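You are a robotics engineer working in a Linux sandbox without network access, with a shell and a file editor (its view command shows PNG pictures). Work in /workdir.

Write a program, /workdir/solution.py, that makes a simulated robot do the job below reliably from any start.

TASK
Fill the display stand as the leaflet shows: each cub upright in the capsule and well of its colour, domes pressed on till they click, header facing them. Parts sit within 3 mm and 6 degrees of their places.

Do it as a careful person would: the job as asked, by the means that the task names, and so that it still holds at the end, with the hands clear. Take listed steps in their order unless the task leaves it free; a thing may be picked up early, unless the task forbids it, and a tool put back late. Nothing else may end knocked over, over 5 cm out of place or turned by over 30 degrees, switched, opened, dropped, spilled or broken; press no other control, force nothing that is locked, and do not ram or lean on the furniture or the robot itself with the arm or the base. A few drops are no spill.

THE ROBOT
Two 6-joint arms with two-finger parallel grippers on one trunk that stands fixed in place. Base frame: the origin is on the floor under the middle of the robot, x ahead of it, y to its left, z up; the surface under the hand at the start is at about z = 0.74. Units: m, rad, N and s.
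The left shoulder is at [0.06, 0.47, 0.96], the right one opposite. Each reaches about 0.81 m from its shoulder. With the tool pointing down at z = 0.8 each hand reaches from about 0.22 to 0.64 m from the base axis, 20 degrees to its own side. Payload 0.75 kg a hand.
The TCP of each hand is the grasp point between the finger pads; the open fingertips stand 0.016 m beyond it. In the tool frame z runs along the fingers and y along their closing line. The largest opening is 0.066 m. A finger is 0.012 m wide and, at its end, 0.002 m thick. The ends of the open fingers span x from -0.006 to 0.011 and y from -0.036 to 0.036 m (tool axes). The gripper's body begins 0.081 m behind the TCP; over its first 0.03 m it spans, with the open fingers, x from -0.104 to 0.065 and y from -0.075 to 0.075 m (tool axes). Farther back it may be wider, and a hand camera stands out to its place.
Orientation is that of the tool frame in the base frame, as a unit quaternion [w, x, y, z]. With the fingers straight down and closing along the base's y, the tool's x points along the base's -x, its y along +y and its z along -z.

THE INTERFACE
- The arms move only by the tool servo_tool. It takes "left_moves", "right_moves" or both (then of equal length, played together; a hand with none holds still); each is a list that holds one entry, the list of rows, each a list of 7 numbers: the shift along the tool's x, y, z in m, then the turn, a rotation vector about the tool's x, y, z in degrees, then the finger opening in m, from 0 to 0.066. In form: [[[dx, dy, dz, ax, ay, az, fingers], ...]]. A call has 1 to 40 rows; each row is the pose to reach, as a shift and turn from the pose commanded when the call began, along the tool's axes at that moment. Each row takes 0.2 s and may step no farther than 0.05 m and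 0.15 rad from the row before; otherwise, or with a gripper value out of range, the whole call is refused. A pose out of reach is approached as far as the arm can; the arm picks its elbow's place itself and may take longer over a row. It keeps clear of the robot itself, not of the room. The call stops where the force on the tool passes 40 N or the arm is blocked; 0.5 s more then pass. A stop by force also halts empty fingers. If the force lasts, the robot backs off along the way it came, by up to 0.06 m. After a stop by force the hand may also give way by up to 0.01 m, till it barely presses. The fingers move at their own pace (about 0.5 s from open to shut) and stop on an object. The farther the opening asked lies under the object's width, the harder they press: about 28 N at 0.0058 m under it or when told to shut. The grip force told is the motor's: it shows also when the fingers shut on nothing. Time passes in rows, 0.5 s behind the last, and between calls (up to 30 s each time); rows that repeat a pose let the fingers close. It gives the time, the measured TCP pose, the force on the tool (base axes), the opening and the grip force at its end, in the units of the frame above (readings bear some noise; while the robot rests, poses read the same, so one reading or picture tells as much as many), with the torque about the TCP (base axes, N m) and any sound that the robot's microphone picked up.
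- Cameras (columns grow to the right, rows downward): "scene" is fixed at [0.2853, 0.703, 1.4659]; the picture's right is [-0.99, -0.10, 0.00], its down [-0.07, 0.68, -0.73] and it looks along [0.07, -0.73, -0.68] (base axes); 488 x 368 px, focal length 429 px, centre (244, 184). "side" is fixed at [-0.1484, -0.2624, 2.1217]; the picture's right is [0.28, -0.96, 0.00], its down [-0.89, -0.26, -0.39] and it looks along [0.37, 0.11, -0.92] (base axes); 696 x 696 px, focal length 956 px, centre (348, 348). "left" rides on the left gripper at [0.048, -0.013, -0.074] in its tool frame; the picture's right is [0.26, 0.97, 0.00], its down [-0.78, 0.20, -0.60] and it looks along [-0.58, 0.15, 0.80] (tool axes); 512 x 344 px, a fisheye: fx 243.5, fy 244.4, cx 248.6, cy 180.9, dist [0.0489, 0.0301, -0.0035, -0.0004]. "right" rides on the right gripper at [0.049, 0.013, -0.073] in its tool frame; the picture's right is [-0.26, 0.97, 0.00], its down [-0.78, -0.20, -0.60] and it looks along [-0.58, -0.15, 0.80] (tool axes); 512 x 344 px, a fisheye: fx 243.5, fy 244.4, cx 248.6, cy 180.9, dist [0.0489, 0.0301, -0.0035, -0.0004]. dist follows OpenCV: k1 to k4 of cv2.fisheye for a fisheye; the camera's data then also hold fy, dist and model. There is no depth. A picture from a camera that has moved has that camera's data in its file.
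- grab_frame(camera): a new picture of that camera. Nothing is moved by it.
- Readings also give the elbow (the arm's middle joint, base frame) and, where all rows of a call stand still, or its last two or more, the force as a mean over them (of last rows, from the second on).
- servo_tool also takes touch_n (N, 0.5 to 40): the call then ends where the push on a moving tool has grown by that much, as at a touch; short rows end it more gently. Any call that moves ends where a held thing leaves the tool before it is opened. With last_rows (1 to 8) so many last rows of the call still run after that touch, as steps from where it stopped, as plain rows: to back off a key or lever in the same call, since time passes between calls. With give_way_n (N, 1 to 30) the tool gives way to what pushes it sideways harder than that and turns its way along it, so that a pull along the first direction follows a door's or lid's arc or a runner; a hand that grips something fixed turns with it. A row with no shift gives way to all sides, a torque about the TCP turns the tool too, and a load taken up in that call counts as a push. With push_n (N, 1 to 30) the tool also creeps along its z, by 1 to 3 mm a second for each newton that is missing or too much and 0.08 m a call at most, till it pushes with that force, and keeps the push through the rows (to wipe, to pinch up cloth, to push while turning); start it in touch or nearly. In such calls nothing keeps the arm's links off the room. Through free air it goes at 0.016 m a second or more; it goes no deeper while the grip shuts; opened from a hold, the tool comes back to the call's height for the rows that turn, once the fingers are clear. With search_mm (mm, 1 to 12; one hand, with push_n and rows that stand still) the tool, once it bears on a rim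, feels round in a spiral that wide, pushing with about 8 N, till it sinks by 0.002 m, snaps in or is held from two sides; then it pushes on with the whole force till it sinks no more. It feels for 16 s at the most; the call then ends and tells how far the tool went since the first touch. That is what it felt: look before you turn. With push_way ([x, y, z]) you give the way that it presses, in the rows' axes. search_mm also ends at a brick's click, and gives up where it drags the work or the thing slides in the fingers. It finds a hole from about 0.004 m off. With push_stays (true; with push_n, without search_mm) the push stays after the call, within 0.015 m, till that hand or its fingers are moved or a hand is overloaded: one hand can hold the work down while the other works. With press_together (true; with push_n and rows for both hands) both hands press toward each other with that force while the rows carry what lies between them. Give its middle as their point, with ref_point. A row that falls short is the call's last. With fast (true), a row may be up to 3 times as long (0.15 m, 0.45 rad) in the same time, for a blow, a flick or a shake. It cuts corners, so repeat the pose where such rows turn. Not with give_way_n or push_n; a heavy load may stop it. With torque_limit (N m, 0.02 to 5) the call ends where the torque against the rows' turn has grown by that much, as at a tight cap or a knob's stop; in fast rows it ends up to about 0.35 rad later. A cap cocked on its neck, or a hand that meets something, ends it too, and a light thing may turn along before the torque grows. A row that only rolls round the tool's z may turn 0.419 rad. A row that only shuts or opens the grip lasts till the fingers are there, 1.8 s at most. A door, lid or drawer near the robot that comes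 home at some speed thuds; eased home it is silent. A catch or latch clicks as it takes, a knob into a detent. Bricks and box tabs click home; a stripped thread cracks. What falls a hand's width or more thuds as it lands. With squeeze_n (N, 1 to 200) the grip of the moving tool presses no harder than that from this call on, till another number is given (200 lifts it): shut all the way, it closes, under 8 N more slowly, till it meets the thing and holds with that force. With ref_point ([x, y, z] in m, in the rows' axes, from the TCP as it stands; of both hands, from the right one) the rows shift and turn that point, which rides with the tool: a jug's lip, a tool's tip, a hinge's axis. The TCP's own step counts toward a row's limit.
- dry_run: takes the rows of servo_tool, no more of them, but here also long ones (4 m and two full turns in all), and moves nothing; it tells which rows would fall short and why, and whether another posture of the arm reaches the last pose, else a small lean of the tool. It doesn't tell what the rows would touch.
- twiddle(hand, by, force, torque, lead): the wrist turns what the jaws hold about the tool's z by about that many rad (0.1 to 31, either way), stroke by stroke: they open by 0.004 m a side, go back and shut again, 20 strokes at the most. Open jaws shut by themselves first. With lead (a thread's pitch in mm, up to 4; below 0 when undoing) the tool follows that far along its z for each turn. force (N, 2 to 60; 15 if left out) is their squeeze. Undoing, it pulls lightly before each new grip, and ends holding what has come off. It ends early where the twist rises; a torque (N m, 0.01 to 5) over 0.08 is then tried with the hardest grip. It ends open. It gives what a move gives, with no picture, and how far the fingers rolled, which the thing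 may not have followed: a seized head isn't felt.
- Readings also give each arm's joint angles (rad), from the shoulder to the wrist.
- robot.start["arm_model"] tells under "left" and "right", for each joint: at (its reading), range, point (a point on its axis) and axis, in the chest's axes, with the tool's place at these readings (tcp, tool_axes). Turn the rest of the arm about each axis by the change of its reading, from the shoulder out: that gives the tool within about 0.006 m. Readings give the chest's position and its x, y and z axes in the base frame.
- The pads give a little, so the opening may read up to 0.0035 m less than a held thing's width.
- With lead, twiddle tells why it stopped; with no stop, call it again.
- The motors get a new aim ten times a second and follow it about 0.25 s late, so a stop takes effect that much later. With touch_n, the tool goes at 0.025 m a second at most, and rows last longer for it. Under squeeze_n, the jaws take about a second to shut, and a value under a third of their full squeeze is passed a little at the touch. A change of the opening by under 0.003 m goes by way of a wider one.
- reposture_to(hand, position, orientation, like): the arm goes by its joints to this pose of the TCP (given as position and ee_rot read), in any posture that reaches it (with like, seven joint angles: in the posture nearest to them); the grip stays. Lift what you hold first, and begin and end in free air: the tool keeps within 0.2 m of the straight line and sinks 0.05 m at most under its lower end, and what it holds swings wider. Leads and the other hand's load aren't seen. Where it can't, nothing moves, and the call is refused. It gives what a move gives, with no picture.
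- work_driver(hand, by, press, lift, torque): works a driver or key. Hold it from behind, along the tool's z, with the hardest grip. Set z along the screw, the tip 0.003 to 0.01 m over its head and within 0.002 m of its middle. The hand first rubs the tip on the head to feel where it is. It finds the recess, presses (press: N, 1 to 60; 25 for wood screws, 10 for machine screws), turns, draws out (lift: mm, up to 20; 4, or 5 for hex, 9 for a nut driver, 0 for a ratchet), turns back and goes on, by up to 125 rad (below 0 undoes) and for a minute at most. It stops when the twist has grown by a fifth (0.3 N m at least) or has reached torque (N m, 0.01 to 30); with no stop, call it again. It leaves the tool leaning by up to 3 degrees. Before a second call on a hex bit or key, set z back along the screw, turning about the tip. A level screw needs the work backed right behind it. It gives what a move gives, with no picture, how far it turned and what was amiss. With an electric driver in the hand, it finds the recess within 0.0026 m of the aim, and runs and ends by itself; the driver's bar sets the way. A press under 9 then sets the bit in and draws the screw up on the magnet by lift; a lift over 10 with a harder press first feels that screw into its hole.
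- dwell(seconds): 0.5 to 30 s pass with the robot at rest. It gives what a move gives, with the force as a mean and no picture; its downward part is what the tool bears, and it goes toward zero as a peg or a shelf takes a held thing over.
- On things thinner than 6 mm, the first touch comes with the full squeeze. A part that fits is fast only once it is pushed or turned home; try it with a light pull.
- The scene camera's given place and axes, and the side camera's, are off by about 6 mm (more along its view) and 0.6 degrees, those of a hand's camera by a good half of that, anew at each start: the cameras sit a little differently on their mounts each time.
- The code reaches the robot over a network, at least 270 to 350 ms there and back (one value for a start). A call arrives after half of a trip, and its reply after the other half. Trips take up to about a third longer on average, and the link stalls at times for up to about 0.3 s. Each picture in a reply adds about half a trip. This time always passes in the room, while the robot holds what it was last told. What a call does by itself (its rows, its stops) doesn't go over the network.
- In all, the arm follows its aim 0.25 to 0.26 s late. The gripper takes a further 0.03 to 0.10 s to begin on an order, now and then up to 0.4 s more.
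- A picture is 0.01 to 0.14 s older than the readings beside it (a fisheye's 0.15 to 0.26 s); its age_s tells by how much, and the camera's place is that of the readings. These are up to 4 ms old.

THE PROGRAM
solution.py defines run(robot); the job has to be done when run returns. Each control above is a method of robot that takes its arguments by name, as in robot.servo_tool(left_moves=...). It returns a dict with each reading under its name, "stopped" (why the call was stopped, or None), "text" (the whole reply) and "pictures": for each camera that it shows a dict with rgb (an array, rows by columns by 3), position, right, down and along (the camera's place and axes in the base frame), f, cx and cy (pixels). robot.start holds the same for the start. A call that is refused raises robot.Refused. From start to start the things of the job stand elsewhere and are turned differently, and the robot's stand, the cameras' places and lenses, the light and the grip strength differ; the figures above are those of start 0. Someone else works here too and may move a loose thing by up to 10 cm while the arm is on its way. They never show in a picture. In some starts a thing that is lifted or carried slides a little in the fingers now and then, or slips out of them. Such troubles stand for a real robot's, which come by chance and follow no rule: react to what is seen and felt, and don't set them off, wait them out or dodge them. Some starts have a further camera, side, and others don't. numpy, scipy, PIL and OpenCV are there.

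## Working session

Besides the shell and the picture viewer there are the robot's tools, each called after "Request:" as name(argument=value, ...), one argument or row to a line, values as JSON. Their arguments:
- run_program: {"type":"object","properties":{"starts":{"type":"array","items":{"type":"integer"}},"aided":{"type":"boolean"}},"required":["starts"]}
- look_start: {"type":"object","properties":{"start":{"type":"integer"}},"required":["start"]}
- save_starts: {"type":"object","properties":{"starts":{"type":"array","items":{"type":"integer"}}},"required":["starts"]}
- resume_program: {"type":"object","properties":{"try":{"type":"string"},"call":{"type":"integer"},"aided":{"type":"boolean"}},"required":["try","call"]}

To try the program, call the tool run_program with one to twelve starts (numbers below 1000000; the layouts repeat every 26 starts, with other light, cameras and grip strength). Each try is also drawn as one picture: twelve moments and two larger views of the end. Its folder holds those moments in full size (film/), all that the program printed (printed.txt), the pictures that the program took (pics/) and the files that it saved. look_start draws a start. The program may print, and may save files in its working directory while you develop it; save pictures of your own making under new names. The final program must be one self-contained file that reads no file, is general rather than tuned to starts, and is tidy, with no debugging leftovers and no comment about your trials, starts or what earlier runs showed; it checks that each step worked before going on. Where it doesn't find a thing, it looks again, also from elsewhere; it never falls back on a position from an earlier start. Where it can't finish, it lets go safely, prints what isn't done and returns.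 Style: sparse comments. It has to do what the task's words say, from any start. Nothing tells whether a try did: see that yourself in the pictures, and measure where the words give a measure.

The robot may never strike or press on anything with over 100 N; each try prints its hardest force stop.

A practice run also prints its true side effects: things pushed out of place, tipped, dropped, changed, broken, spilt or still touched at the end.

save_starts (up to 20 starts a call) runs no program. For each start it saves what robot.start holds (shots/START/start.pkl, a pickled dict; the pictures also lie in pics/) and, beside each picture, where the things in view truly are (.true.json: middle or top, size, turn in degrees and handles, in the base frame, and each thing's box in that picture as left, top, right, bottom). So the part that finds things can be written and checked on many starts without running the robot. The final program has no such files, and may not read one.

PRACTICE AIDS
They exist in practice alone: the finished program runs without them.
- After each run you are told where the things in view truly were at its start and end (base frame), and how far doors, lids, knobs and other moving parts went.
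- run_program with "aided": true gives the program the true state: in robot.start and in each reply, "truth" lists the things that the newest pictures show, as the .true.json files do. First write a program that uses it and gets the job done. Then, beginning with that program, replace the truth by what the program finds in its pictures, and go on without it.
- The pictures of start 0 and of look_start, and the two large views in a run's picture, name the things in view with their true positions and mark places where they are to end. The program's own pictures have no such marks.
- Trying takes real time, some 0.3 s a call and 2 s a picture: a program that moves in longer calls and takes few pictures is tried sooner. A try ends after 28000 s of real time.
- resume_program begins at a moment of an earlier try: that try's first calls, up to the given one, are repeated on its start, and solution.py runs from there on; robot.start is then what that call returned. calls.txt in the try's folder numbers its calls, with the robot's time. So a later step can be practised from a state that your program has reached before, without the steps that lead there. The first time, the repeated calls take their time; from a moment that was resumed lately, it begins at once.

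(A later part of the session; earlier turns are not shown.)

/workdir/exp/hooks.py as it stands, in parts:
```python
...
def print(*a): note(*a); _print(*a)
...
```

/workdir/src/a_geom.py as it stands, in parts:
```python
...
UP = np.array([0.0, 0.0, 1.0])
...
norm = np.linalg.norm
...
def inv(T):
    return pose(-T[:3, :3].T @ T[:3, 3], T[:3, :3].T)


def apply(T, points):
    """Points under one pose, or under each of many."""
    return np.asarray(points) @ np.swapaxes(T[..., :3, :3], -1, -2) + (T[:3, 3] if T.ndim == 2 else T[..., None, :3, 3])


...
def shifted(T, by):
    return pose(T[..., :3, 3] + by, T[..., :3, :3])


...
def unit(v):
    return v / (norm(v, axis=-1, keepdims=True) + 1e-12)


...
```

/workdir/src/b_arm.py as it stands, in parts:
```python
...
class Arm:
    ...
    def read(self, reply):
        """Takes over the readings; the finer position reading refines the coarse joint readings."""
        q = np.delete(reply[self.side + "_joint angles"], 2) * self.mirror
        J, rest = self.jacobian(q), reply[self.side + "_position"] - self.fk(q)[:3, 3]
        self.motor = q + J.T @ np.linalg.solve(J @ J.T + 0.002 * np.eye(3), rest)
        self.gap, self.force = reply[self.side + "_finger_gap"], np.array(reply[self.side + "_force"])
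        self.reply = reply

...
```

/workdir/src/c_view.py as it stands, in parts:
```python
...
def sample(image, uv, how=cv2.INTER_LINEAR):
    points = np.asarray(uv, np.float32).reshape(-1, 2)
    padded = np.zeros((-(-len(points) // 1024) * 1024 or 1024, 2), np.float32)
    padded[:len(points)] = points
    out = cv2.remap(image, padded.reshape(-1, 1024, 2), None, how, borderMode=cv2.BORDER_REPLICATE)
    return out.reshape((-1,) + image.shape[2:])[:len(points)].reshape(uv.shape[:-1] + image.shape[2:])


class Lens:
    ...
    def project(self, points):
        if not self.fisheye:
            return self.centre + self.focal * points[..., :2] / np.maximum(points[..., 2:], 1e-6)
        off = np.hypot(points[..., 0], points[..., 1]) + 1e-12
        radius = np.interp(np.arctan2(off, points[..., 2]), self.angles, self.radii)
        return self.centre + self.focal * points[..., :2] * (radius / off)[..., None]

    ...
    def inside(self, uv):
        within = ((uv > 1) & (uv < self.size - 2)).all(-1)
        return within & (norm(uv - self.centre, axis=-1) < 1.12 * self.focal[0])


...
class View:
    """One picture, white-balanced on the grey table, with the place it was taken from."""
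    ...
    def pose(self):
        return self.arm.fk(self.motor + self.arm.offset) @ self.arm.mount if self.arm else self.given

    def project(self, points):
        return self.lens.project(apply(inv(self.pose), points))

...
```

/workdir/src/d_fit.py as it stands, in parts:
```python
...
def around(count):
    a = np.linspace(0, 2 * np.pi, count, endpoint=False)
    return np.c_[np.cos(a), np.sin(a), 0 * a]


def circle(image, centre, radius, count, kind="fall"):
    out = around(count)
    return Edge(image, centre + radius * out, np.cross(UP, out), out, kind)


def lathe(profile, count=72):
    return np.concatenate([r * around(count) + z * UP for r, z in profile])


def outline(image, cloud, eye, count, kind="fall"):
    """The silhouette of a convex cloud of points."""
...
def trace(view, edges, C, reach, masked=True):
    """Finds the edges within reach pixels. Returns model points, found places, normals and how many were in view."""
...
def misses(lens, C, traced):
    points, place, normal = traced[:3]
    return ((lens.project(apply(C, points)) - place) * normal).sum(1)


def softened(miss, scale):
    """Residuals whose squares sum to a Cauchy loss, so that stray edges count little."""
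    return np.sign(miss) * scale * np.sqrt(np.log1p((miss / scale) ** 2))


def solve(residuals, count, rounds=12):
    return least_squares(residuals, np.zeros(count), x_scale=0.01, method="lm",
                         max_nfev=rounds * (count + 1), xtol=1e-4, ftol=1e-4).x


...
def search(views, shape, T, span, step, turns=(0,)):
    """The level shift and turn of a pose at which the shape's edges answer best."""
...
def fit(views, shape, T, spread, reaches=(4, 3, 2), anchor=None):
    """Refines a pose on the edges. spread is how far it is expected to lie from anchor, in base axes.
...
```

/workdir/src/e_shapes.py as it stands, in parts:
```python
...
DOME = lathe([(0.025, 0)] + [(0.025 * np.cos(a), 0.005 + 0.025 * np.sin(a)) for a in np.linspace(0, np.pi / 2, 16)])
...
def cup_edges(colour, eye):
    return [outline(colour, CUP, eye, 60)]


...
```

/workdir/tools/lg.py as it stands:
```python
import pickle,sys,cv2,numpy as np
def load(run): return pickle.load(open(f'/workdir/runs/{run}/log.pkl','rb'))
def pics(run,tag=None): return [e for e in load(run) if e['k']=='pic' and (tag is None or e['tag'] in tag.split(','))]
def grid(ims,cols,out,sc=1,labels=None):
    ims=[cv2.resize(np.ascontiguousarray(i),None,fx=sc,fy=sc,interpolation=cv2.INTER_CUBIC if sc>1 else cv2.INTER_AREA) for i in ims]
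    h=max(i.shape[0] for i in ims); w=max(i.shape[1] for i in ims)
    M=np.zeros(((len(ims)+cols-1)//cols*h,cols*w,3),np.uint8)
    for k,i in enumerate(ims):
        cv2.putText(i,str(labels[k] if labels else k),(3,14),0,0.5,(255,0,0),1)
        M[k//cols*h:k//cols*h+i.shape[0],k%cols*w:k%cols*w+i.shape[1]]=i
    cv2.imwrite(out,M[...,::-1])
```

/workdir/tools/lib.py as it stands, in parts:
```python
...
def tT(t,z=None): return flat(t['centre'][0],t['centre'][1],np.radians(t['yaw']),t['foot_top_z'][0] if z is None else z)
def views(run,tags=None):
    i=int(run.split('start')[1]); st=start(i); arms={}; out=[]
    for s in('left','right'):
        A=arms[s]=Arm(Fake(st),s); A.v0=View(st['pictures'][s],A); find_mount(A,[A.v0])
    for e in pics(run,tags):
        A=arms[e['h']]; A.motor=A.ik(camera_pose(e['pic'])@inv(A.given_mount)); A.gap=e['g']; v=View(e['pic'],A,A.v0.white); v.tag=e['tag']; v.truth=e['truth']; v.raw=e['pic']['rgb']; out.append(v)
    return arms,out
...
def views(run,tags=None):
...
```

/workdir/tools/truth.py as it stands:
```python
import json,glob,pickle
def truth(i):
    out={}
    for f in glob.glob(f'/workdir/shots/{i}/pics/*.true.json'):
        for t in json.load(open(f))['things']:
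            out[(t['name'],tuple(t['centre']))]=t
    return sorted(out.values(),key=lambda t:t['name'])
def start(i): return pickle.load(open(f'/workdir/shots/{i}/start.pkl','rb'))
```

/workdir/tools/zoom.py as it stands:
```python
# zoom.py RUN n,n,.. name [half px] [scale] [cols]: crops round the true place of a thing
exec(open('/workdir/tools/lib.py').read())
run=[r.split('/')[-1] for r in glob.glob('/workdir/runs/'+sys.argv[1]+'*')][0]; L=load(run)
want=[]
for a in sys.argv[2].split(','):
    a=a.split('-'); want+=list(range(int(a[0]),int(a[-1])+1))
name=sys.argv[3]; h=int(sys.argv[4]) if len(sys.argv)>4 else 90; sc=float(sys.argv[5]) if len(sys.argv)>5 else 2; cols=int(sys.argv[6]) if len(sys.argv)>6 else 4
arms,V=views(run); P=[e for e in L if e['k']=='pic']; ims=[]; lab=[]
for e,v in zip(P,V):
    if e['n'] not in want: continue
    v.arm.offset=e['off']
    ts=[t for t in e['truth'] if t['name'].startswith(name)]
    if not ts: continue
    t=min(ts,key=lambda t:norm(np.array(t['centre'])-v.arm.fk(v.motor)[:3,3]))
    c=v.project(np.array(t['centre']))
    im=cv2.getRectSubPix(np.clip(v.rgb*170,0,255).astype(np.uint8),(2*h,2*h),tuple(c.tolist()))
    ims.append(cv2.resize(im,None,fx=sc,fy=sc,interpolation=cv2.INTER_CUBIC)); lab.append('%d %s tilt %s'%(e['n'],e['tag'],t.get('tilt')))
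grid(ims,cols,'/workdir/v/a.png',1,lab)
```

```bash
cd /workdir && export OMP_NUM_THREADS=1; cat > v/cupfit2.py <<'EOF'
exec(open('/workdir/tools/lib.py').read())
S=pickle.load(open('v/cups.pkl','rb'))
r,z=np.meshgrid(np.arange(6,28,.1),np.arange(28,-2,-.1)); ring=around(90)
M={'near':0,'far':0,'side':0}; ims=[];lab=[]
for run,n,c,ld,C,rgb,clear,empty in S:
    lens=Lens.__new__(Lens); lens.__dict__=ld; e=inv(C)[:3,3]; el=np.degrees(np.arcsin(e[2]/norm(e)))
    if not empty or norm(e)>.175: continue
    if (run,n,c) in [('016_start2',76,'pink'),('016_start2',78,'pink'),('016_start2',154,'yellow'),('016_start24',95,'blue'),('016_start24',110,'blue'),('016_start15',134,'blue'),('016_start15',78,'pink'),('016_start15',97,'blue')]:
        # plane through the axis, facing the eye as far as it can
        d=unit(e-[0,0,.012]); s=unit(np.cross(UP,d)); u=np.cross(d,s)
        a,b=np.meshgrid(np.arange(-30,30,.14),np.arange(30,-30,-.14)); P=.001*(a[...,None]*s+b[...,None]*u)+[0,0,.012]
        im=np.clip(sample(rgb,lens.project(apply(C,P.reshape(-1,3))),cv2.INTER_CUBIC).reshape(a.shape+(3,))*230,0,255).astype(np.uint8).copy()
        def draw(R,Z,col):
            p=.001*(R*around(40)+Z*UP); t=((np.array([0,0,.012])-e)@d)/((p-e)@d); p=e+(p-e)*t[:,None]-[0,0,.012]
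            for x,y in zip((p@s*1000+30)/.14,(30-p@u*1000)/.14): cv2.circle(im,(int(x),int(y)),1,col,-1)
        draw(20.5,23,(255,0,0)); draw(24.5,17,(0,255,0)); draw(12,4,(255,255,255))
        ims.append(im); lab.append('%s %d el %.0f'%(run[-3:],n,el))
grid(ims,4,'v/a.png',1,lab)
EOF
python3 v/cupfit2.py
```

```text
(no output)
```

View /workdir/v/a.png

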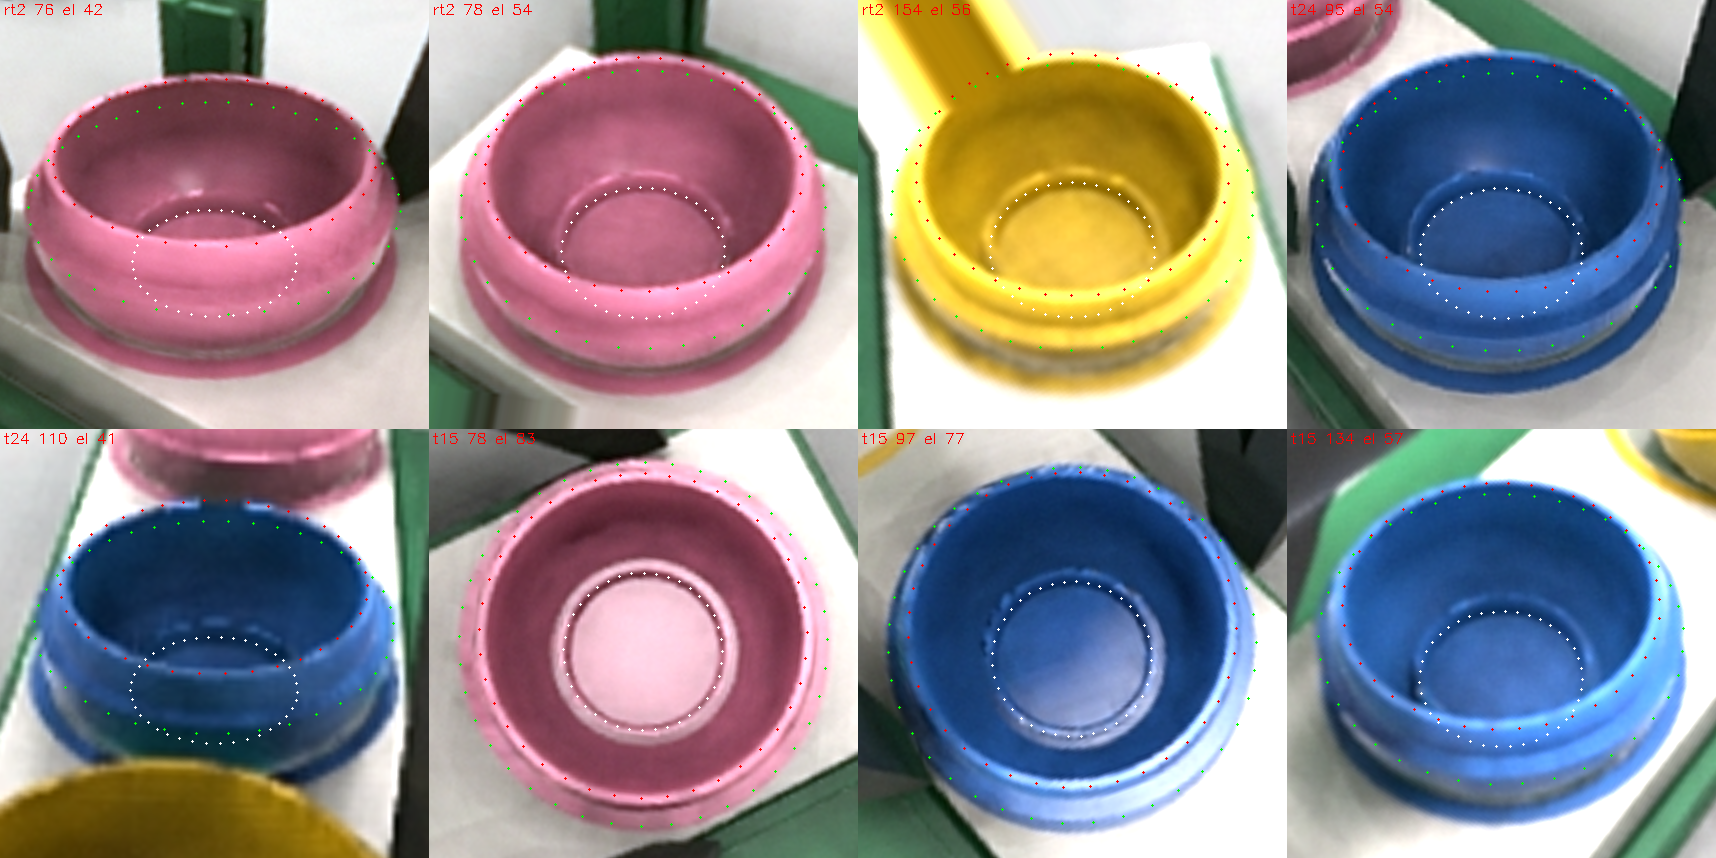

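```bash
cd /workdir && export OMP_NUM_THREADS=1; cat > v/cupfit3.py <<'EOF'
exec(open('/workdir/tools/lib.py').read())
S=pickle.load(open('v/cups.pkl','rb'))
class W:
    image=View.image
    def clear(s,uv): return (sample(s.mask,uv)>.5)&s.lens.inside(uv)
Vs=[]
for run,n,c,ld,C,rgb,clear,empty in S:
    v=W(); v.lens=Lens.__new__(Lens); v.lens.__dict__=ld; v.rgb=rgb; v.mask=clear.astype(np.float32); v.cache={}; v.C=C; v.c=c
    if empty and norm(C[:3,3])<.2: Vs.append(v)
def bundle(image,kind,r,z):
    x=np.r_[r,z,np.zeros(2*len(Vs))]*.001
    for reach in(4,3,2):
        T=[trace(v,[circle(image,[*x[2+2*k:4+2*k],x[1]],x[0],60,kind)],v.C,reach) for k,v in enumerate(Vs)]
        D=[unit((t[0]-[*x[2+2*k:4+2*k],x[1]])) for k,t in enumerate(T)]
        def f(d):
            y=x+d
            return np.concatenate([softened(misses(v.lens,v.C,(D[k]*y[0]+[*y[2+2*k:4+2*k],y[1]],*T[k][1:])),.7) for k,v in enumerate(Vs)]+[y[2:]/.001])
        x=x+solve(f,len(x))
    print(image,kind,x[:2]*1000,'off',np.std(x[2:])*1000,'res',np.median(abs(f(0*x))),'n',np.mean([len(t[0]) for t in T]))
    return x
x=bundle('dark','fall',20,23); print(np.round(x[2:].reshape(-1,2).T*1000,1))
bundle('light','ridge',20.6,23); bundle('dark','ridge',11.7,4); bundle('light','fall',13.5,6)
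EOF
python3 v/cupfit3.py
```

```text
dark fall [19.588 23.717] off 0.3594549962577571 res 0.21809874447603841 n 56.903225806451616
[[-0.1  0.2  0.4  0.   0.1  0.  -0.1 -0.5 -0.4 -0.5 -0.5 -0.3  0.1  0.1 -0.7  0.1  0.5  0.7  0.2  0.4 -0.6 -0.6  0.   0.1  0.3  0.1  0.4  0.1 -0.2 -0.4  0. ]
 [-0.9 -0.9 -0.  -0.  -0.1  0.3  0.1 -0.1  0.1  0.2  0.3  0.   0.5  0.6 -0.4 -0.1  0.2  0.4  0.3  0.3  0.3  0.2  0.3  0.3  0.3  0.3  0.5  0.3  0.3  0.4  0.3]]
light ridge [20.451 23.279] off 0.33136760580308505 res 0.23783957536217554 n 53.74193548387097
dark ridge [11.505  4.656] off 0.38440891363715696 res 0.15437407941355533 n 37.41935483870968
light fall [13.724  6.03 ] off 0.4393420425338828 res 0.2618171258600698 n 47.61290322580645
```

```bash
cd /workdir && export OMP_NUM_THREADS=1; cat > v/cupfit4.py <<'EOF'
exec(open('/workdir/tools/lib.py').read())
rimE=lambda eye:[circle('dark',.0237*UP,.0196,48),circle('light',.0233*UP,.02045,48,'ridge')]
S=[]
for run in ['016_start2','016_start24','016_start15','015_start18']:
    L=load(run); arms,V=views(run); P=[e for e in L if e['k']=='pic']
    for e,v in zip(P,V):
        v.arm.offset=e['off']
        if e['tag']=='survey' or e['n']>125: continue
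        for t in e['truth']:
            if t['name'].endswith('capsule cup') and t['tilt']<1.5 and t['centre'][2]<.76:
                T=tT(t); c=t['name'].split()[0]
                if norm(v.pose[:3,3]-T[:3,3])>.2 or v.clear(v.project(apply(T,.0245*around(24)+.02*UP))).mean()<.7: continue
                sh=lambda eye:rimE(eye)+cup_edges(c,eye)
                T=search([v],sh,T,.012,.001); T,q,tr_=fit([v],sh,T,(.01,.01,.01,.005,.005,1e-4))
                if q>.6: S.append([v.lens,inv(v.pose)@T,v,c])
print(len(S),np.sort([int(np.degrees(np.arcsin(unit(inv(s[1])[:3,3])[2]))) for s in S]))
def cloud(p):
    a,zc,b,zs,rt=p; zs_=np.linspace(0,zs,14)
    return lathe(.001*np.array([(a*np.sqrt(max(1-((z-zc)/b)**2,.01)),z) for z in zs_]+[(rt,23.3)]),120)
p=np.array([24.5,17,20,17,21.2])
for it in range(3):
    TR=[]
    for s in S:
        sh=lambda eye:rimE(eye)+[outline(s[3],cloud(p),eye,60)]
        s[2].arm.offset=s[2].arm.offset
        C=s[1]
        for reach in(3,2):
            t=trace(s[2],sh(inv(C)[:3,3]),C,reach); C=shifted(C,solve(lambda d:softened(misses(s[0],shifted(C,d),t),.5),3))
        s[1]=C; eye=inv(C)[:3,3]; o=outline(s[3],cloud(p),eye,60); t=trace(s[2],[o],C,3)
        idx=np.array([np.where((o.points==q).all(1))[0][0] for q in t[0]],int); TR.append((idx,t,trace(s[2],rimE(eye),C,2)))
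    def f(d):
        cl=cloud(p+d*100); out=[]
        for s,(idx,t,tr2) in zip(S,TR):
            P=outline('',cl,inv(s[1])[:3,3],60).points[idx]
            # position eliminated linearly
            r=lambda C:np.r_[misses(s[0],C,(P,*t[1:])),misses(s[0],C,tr2)]
            r0=r(s[1]); J=np.array([r(shifted(s[1],1e-4*e))-r0 for e in np.eye(3)]).T; w=1/np.sqrt(1+(r0/.7)**2)
            out.append(softened(r0-J@np.linalg.lstsq(J*w[:,None],r0*w,rcond=None)[0],.5))
        return np.concatenate(out+[d*100/[.5,3,3,2,.5]])
    d=least_squares(f,np.zeros(5),diff_step=None,x_scale=.01,max_nfev=8,jac=lambda d:np.array([(f(d+.002*e)-f(d-.002*e))/.004 for e in np.eye(5)]).T).x; p=p+100*d; print(p,np.median(abs(f(0*d))))
EOF
python3 v/cupfit4.py
```

```text
44 [39 41 41 44 45 46 54 54 54 56 57 57 60 61 61 62 63 64 67 69 69 70 70 72 72 72 73 75 75 77 78 78 78 78 79 81 81 82 82 82 82 83 84 85]
[24.6   19.075 21.819 18.272 20.35 ] 0.28617159990234065
[24.645 19.765 21.726 18.377 20.236] 0.2858492860144982
[24.687 20.28  22.203 18.375 20.227] 0.2841775647274237
```

```bash
cd /workdir && export OMP_NUM_THREADS=1; python3 tools/zoom.py 016_start24 218,220,223,225,228,230,232,234,239,241,244,246,248,250,252,256 "capsule dome" 85 2.4 4
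```

```text
(no output)
```

View /workdir/v/a.png

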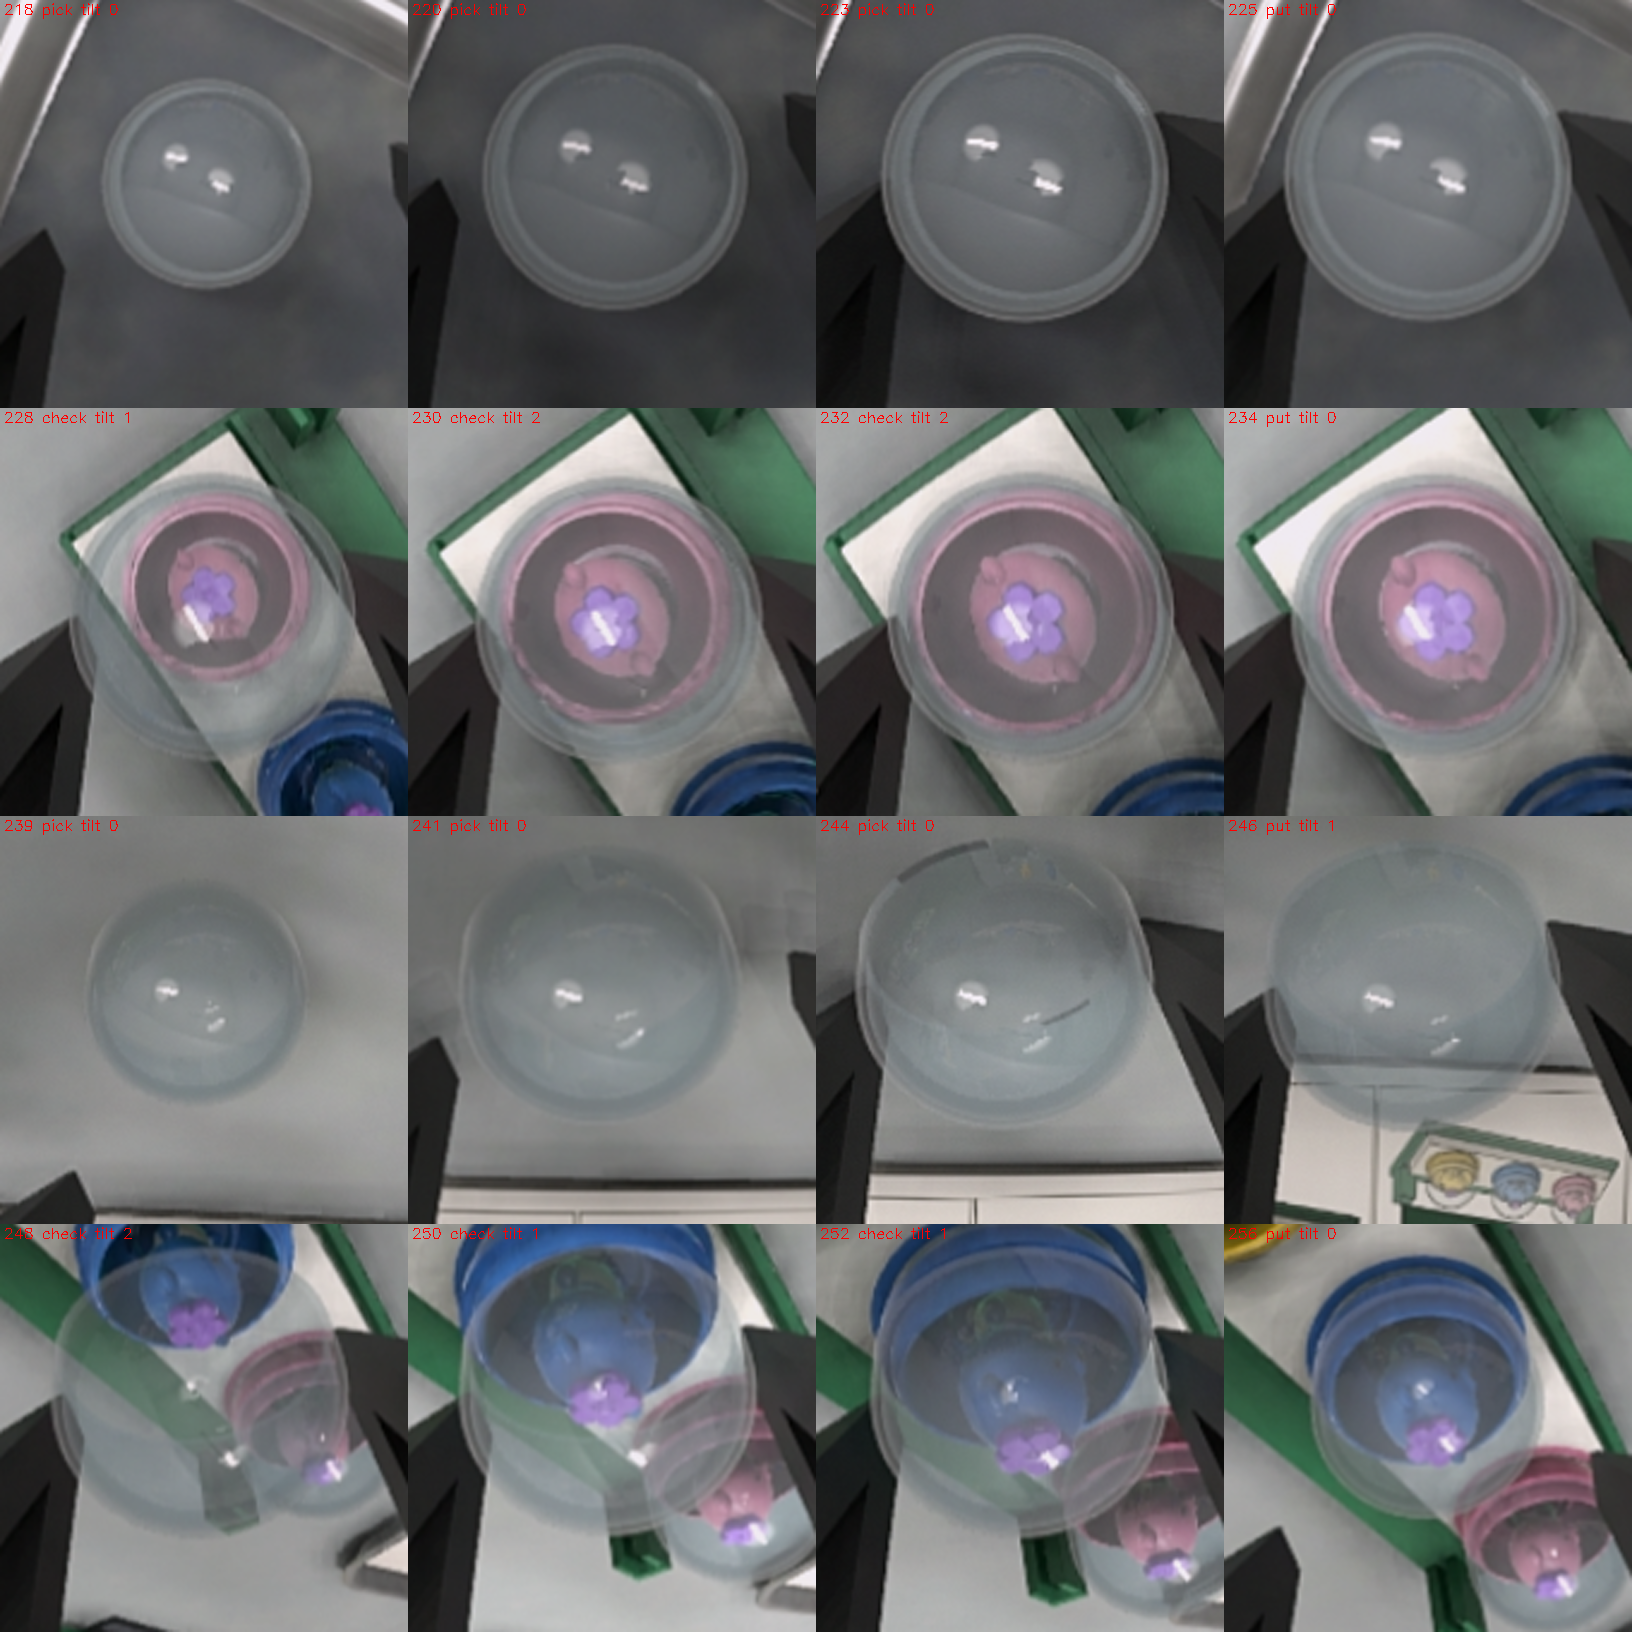

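```bash
cd /workdir && export OMP_NUM_THREADS=1; cat > v/domefit.py <<'EOF'
exec(open('/workdir/tools/lib.py').read())
for run in ['016_start2','016_start24','016_start15','015_start18']:
    L=load(run); arms,V=views(run); P=[e for e in L if e['k']=='pic']
    for e,v in zip(P,V):
        v.arm.offset=e['off']
        if e['tag']!='pick': continue
        for t in e['truth']:
            if t['name']=='capsule dome' and t['tilt']<1.5 and t['centre'][2]<.76:
                T=tT(t)
                if norm(v.pose[:3,3]-T[:3,3])>.125 or v.clear(v.project(apply(T,.0245*around(24)+.01*UP))).mean()<.95: continue
                T1=search([v],dome_edges,T,.008,.001); T1,q,tr_=fit([v],dome_edges,T1,(.01,.01,.01,.005,.005,1e-4))
                o=outline('',DOME,apply(inv(T1),v.pose[:3,3]),120); s=np.arange(-7,3.1,.5)*.001
                uv=v.project(apply(T1,(o.points[:,None]+o.outward[:,None]*s[:,None]).reshape(-1,3))).reshape(120,-1,2)
                p=sample(v.rgb,uv)[v.clear(uv).all(1)].mean(0)
                print(run[-3:],e['n'],'q%.2f'%q,'dz %.1f'%((T1-T)[2,3]*1000),'out %.2f'%p[-1,1])
                print('   G',' '.join('%3.0f'%x for x in 100*(p[:,1]-p[-1,1])));print(' B-R',' '.join('%3.0f'%x for x in 100*(p[:,2]-p[:,0]-p[-1,2]+p[-1,0])))
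print('    ',' '.join('%3.0f'%x for x in s*1e4))
EOF
python3 v/domefit.py
```

```text
rt2 199 q0.75 dz 2.4 out 0.88
   G  -6  -7  -8  -8  -9 -10 -11 -11 -11 -11 -10  -8  -5  -3  -1   2   3   3   2   1   0
 B-R   6   6   6   6   6   6   6   6   6   5   5   4   4   3   2   2   1   1   1   0   0
rt2 201 q0.57 dz 0.9 out 0.70
   G  13  12  11   9   8   7   6   5   5   5   5   5   5   7   5   2   2   2   1   0   0
 B-R   8   8   7   7   7   7   7   6   6   6   6   5   4   4   3   2   1   1   0   0   0
rt2 241 q0.72 dz 1.2 out 0.32
   G  22  21  21  21  20  20  20  20  21  22  22  20  21  25  20  12   9   5   0  -0   0
 B-R   2   2   2   2   2   2   2   2   2   2   2   1   1   2   1  -1  -0  -0  -1  -0   0
t24 220 q1.00 dz 2.9 out 0.35
   G  16  15  15  15  15  16  16  16  18  20  20  15  16  19   7  -1  -1  -0  -0  -0   0
 B-R   2   2   1   2   2   2   2   2   1   1   1   0  -0  -1  -1  -0  -0  -0  -0  -0   0
t24 241 q0.78 dz 1.2 out 0.73
   G  -1  -1  -2  -2  -2  -3  -5  -6  -6  -6  -5  -5  -3  -2  -0   1   0  -0  -0   0   0
 B-R   5   5   5   5   5   5   5   5   5   4   4   4   3   2   2   1   0  -0  -0  -0   0
t15 183 q0.58 dz -2.3 out 0.82
   G   3   3   2   1  -0  -1  -1  -2  -2  -2  -2  -2  -2  -1  -2  -2  -2  -2  -1  -1   0
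 B-R   5   5   5   5   5   5   4   4   4   4   4   3   3   2   2   2   1   1   1   0   0
t15 202 q1.00 dz 4.9 out 0.38
   G  25  24  24  23  22  21  19  19  20  23  25  24  26  28  13   0  -0  -0  -0  -0   0
 B-R   2   2   2   2   2   2   2   2   2   2   2   1   1   1   0  -0   0   0   0   0   0
t15 222 q0.80 dz 1.2 out 0.82
   G   1  -0  -1  -2  -2  -3  -5  -7  -8  -9  -9  -8  -7  -6  -3  -1  -1  -0   0   0   0
 B-R   6   6   6   6   6   6   6   6   6   5   5   5   4   4   3   2   1   0   0  -0   0
t18 187 q0.53 dz 0.8 out 0.74
   G  14  13  12  10   9   8   6   5   4   5   6   6   7   8   7   5   2   1   1   0   0
 B-R   6   6   6   6   6   6   6   6   5   5   4   3   3   2   1   0   0   0   0   0   0
t18 206 q0.32 dz -0.6 out 0.73
   G   8   7   7   6   6   5   4   4   3   2   1   1   1   1   1   1   1   1   0   0   0
 B-R   4   4   4   4   4   4   4   3   3   3   2   2   2   1   1   1   1   1   0   0   0
     -70 -65 -60 -55 -50 -45 -40 -35 -30 -25 -20 -15 -10  -5   0   5  10  15  20  25  30
```

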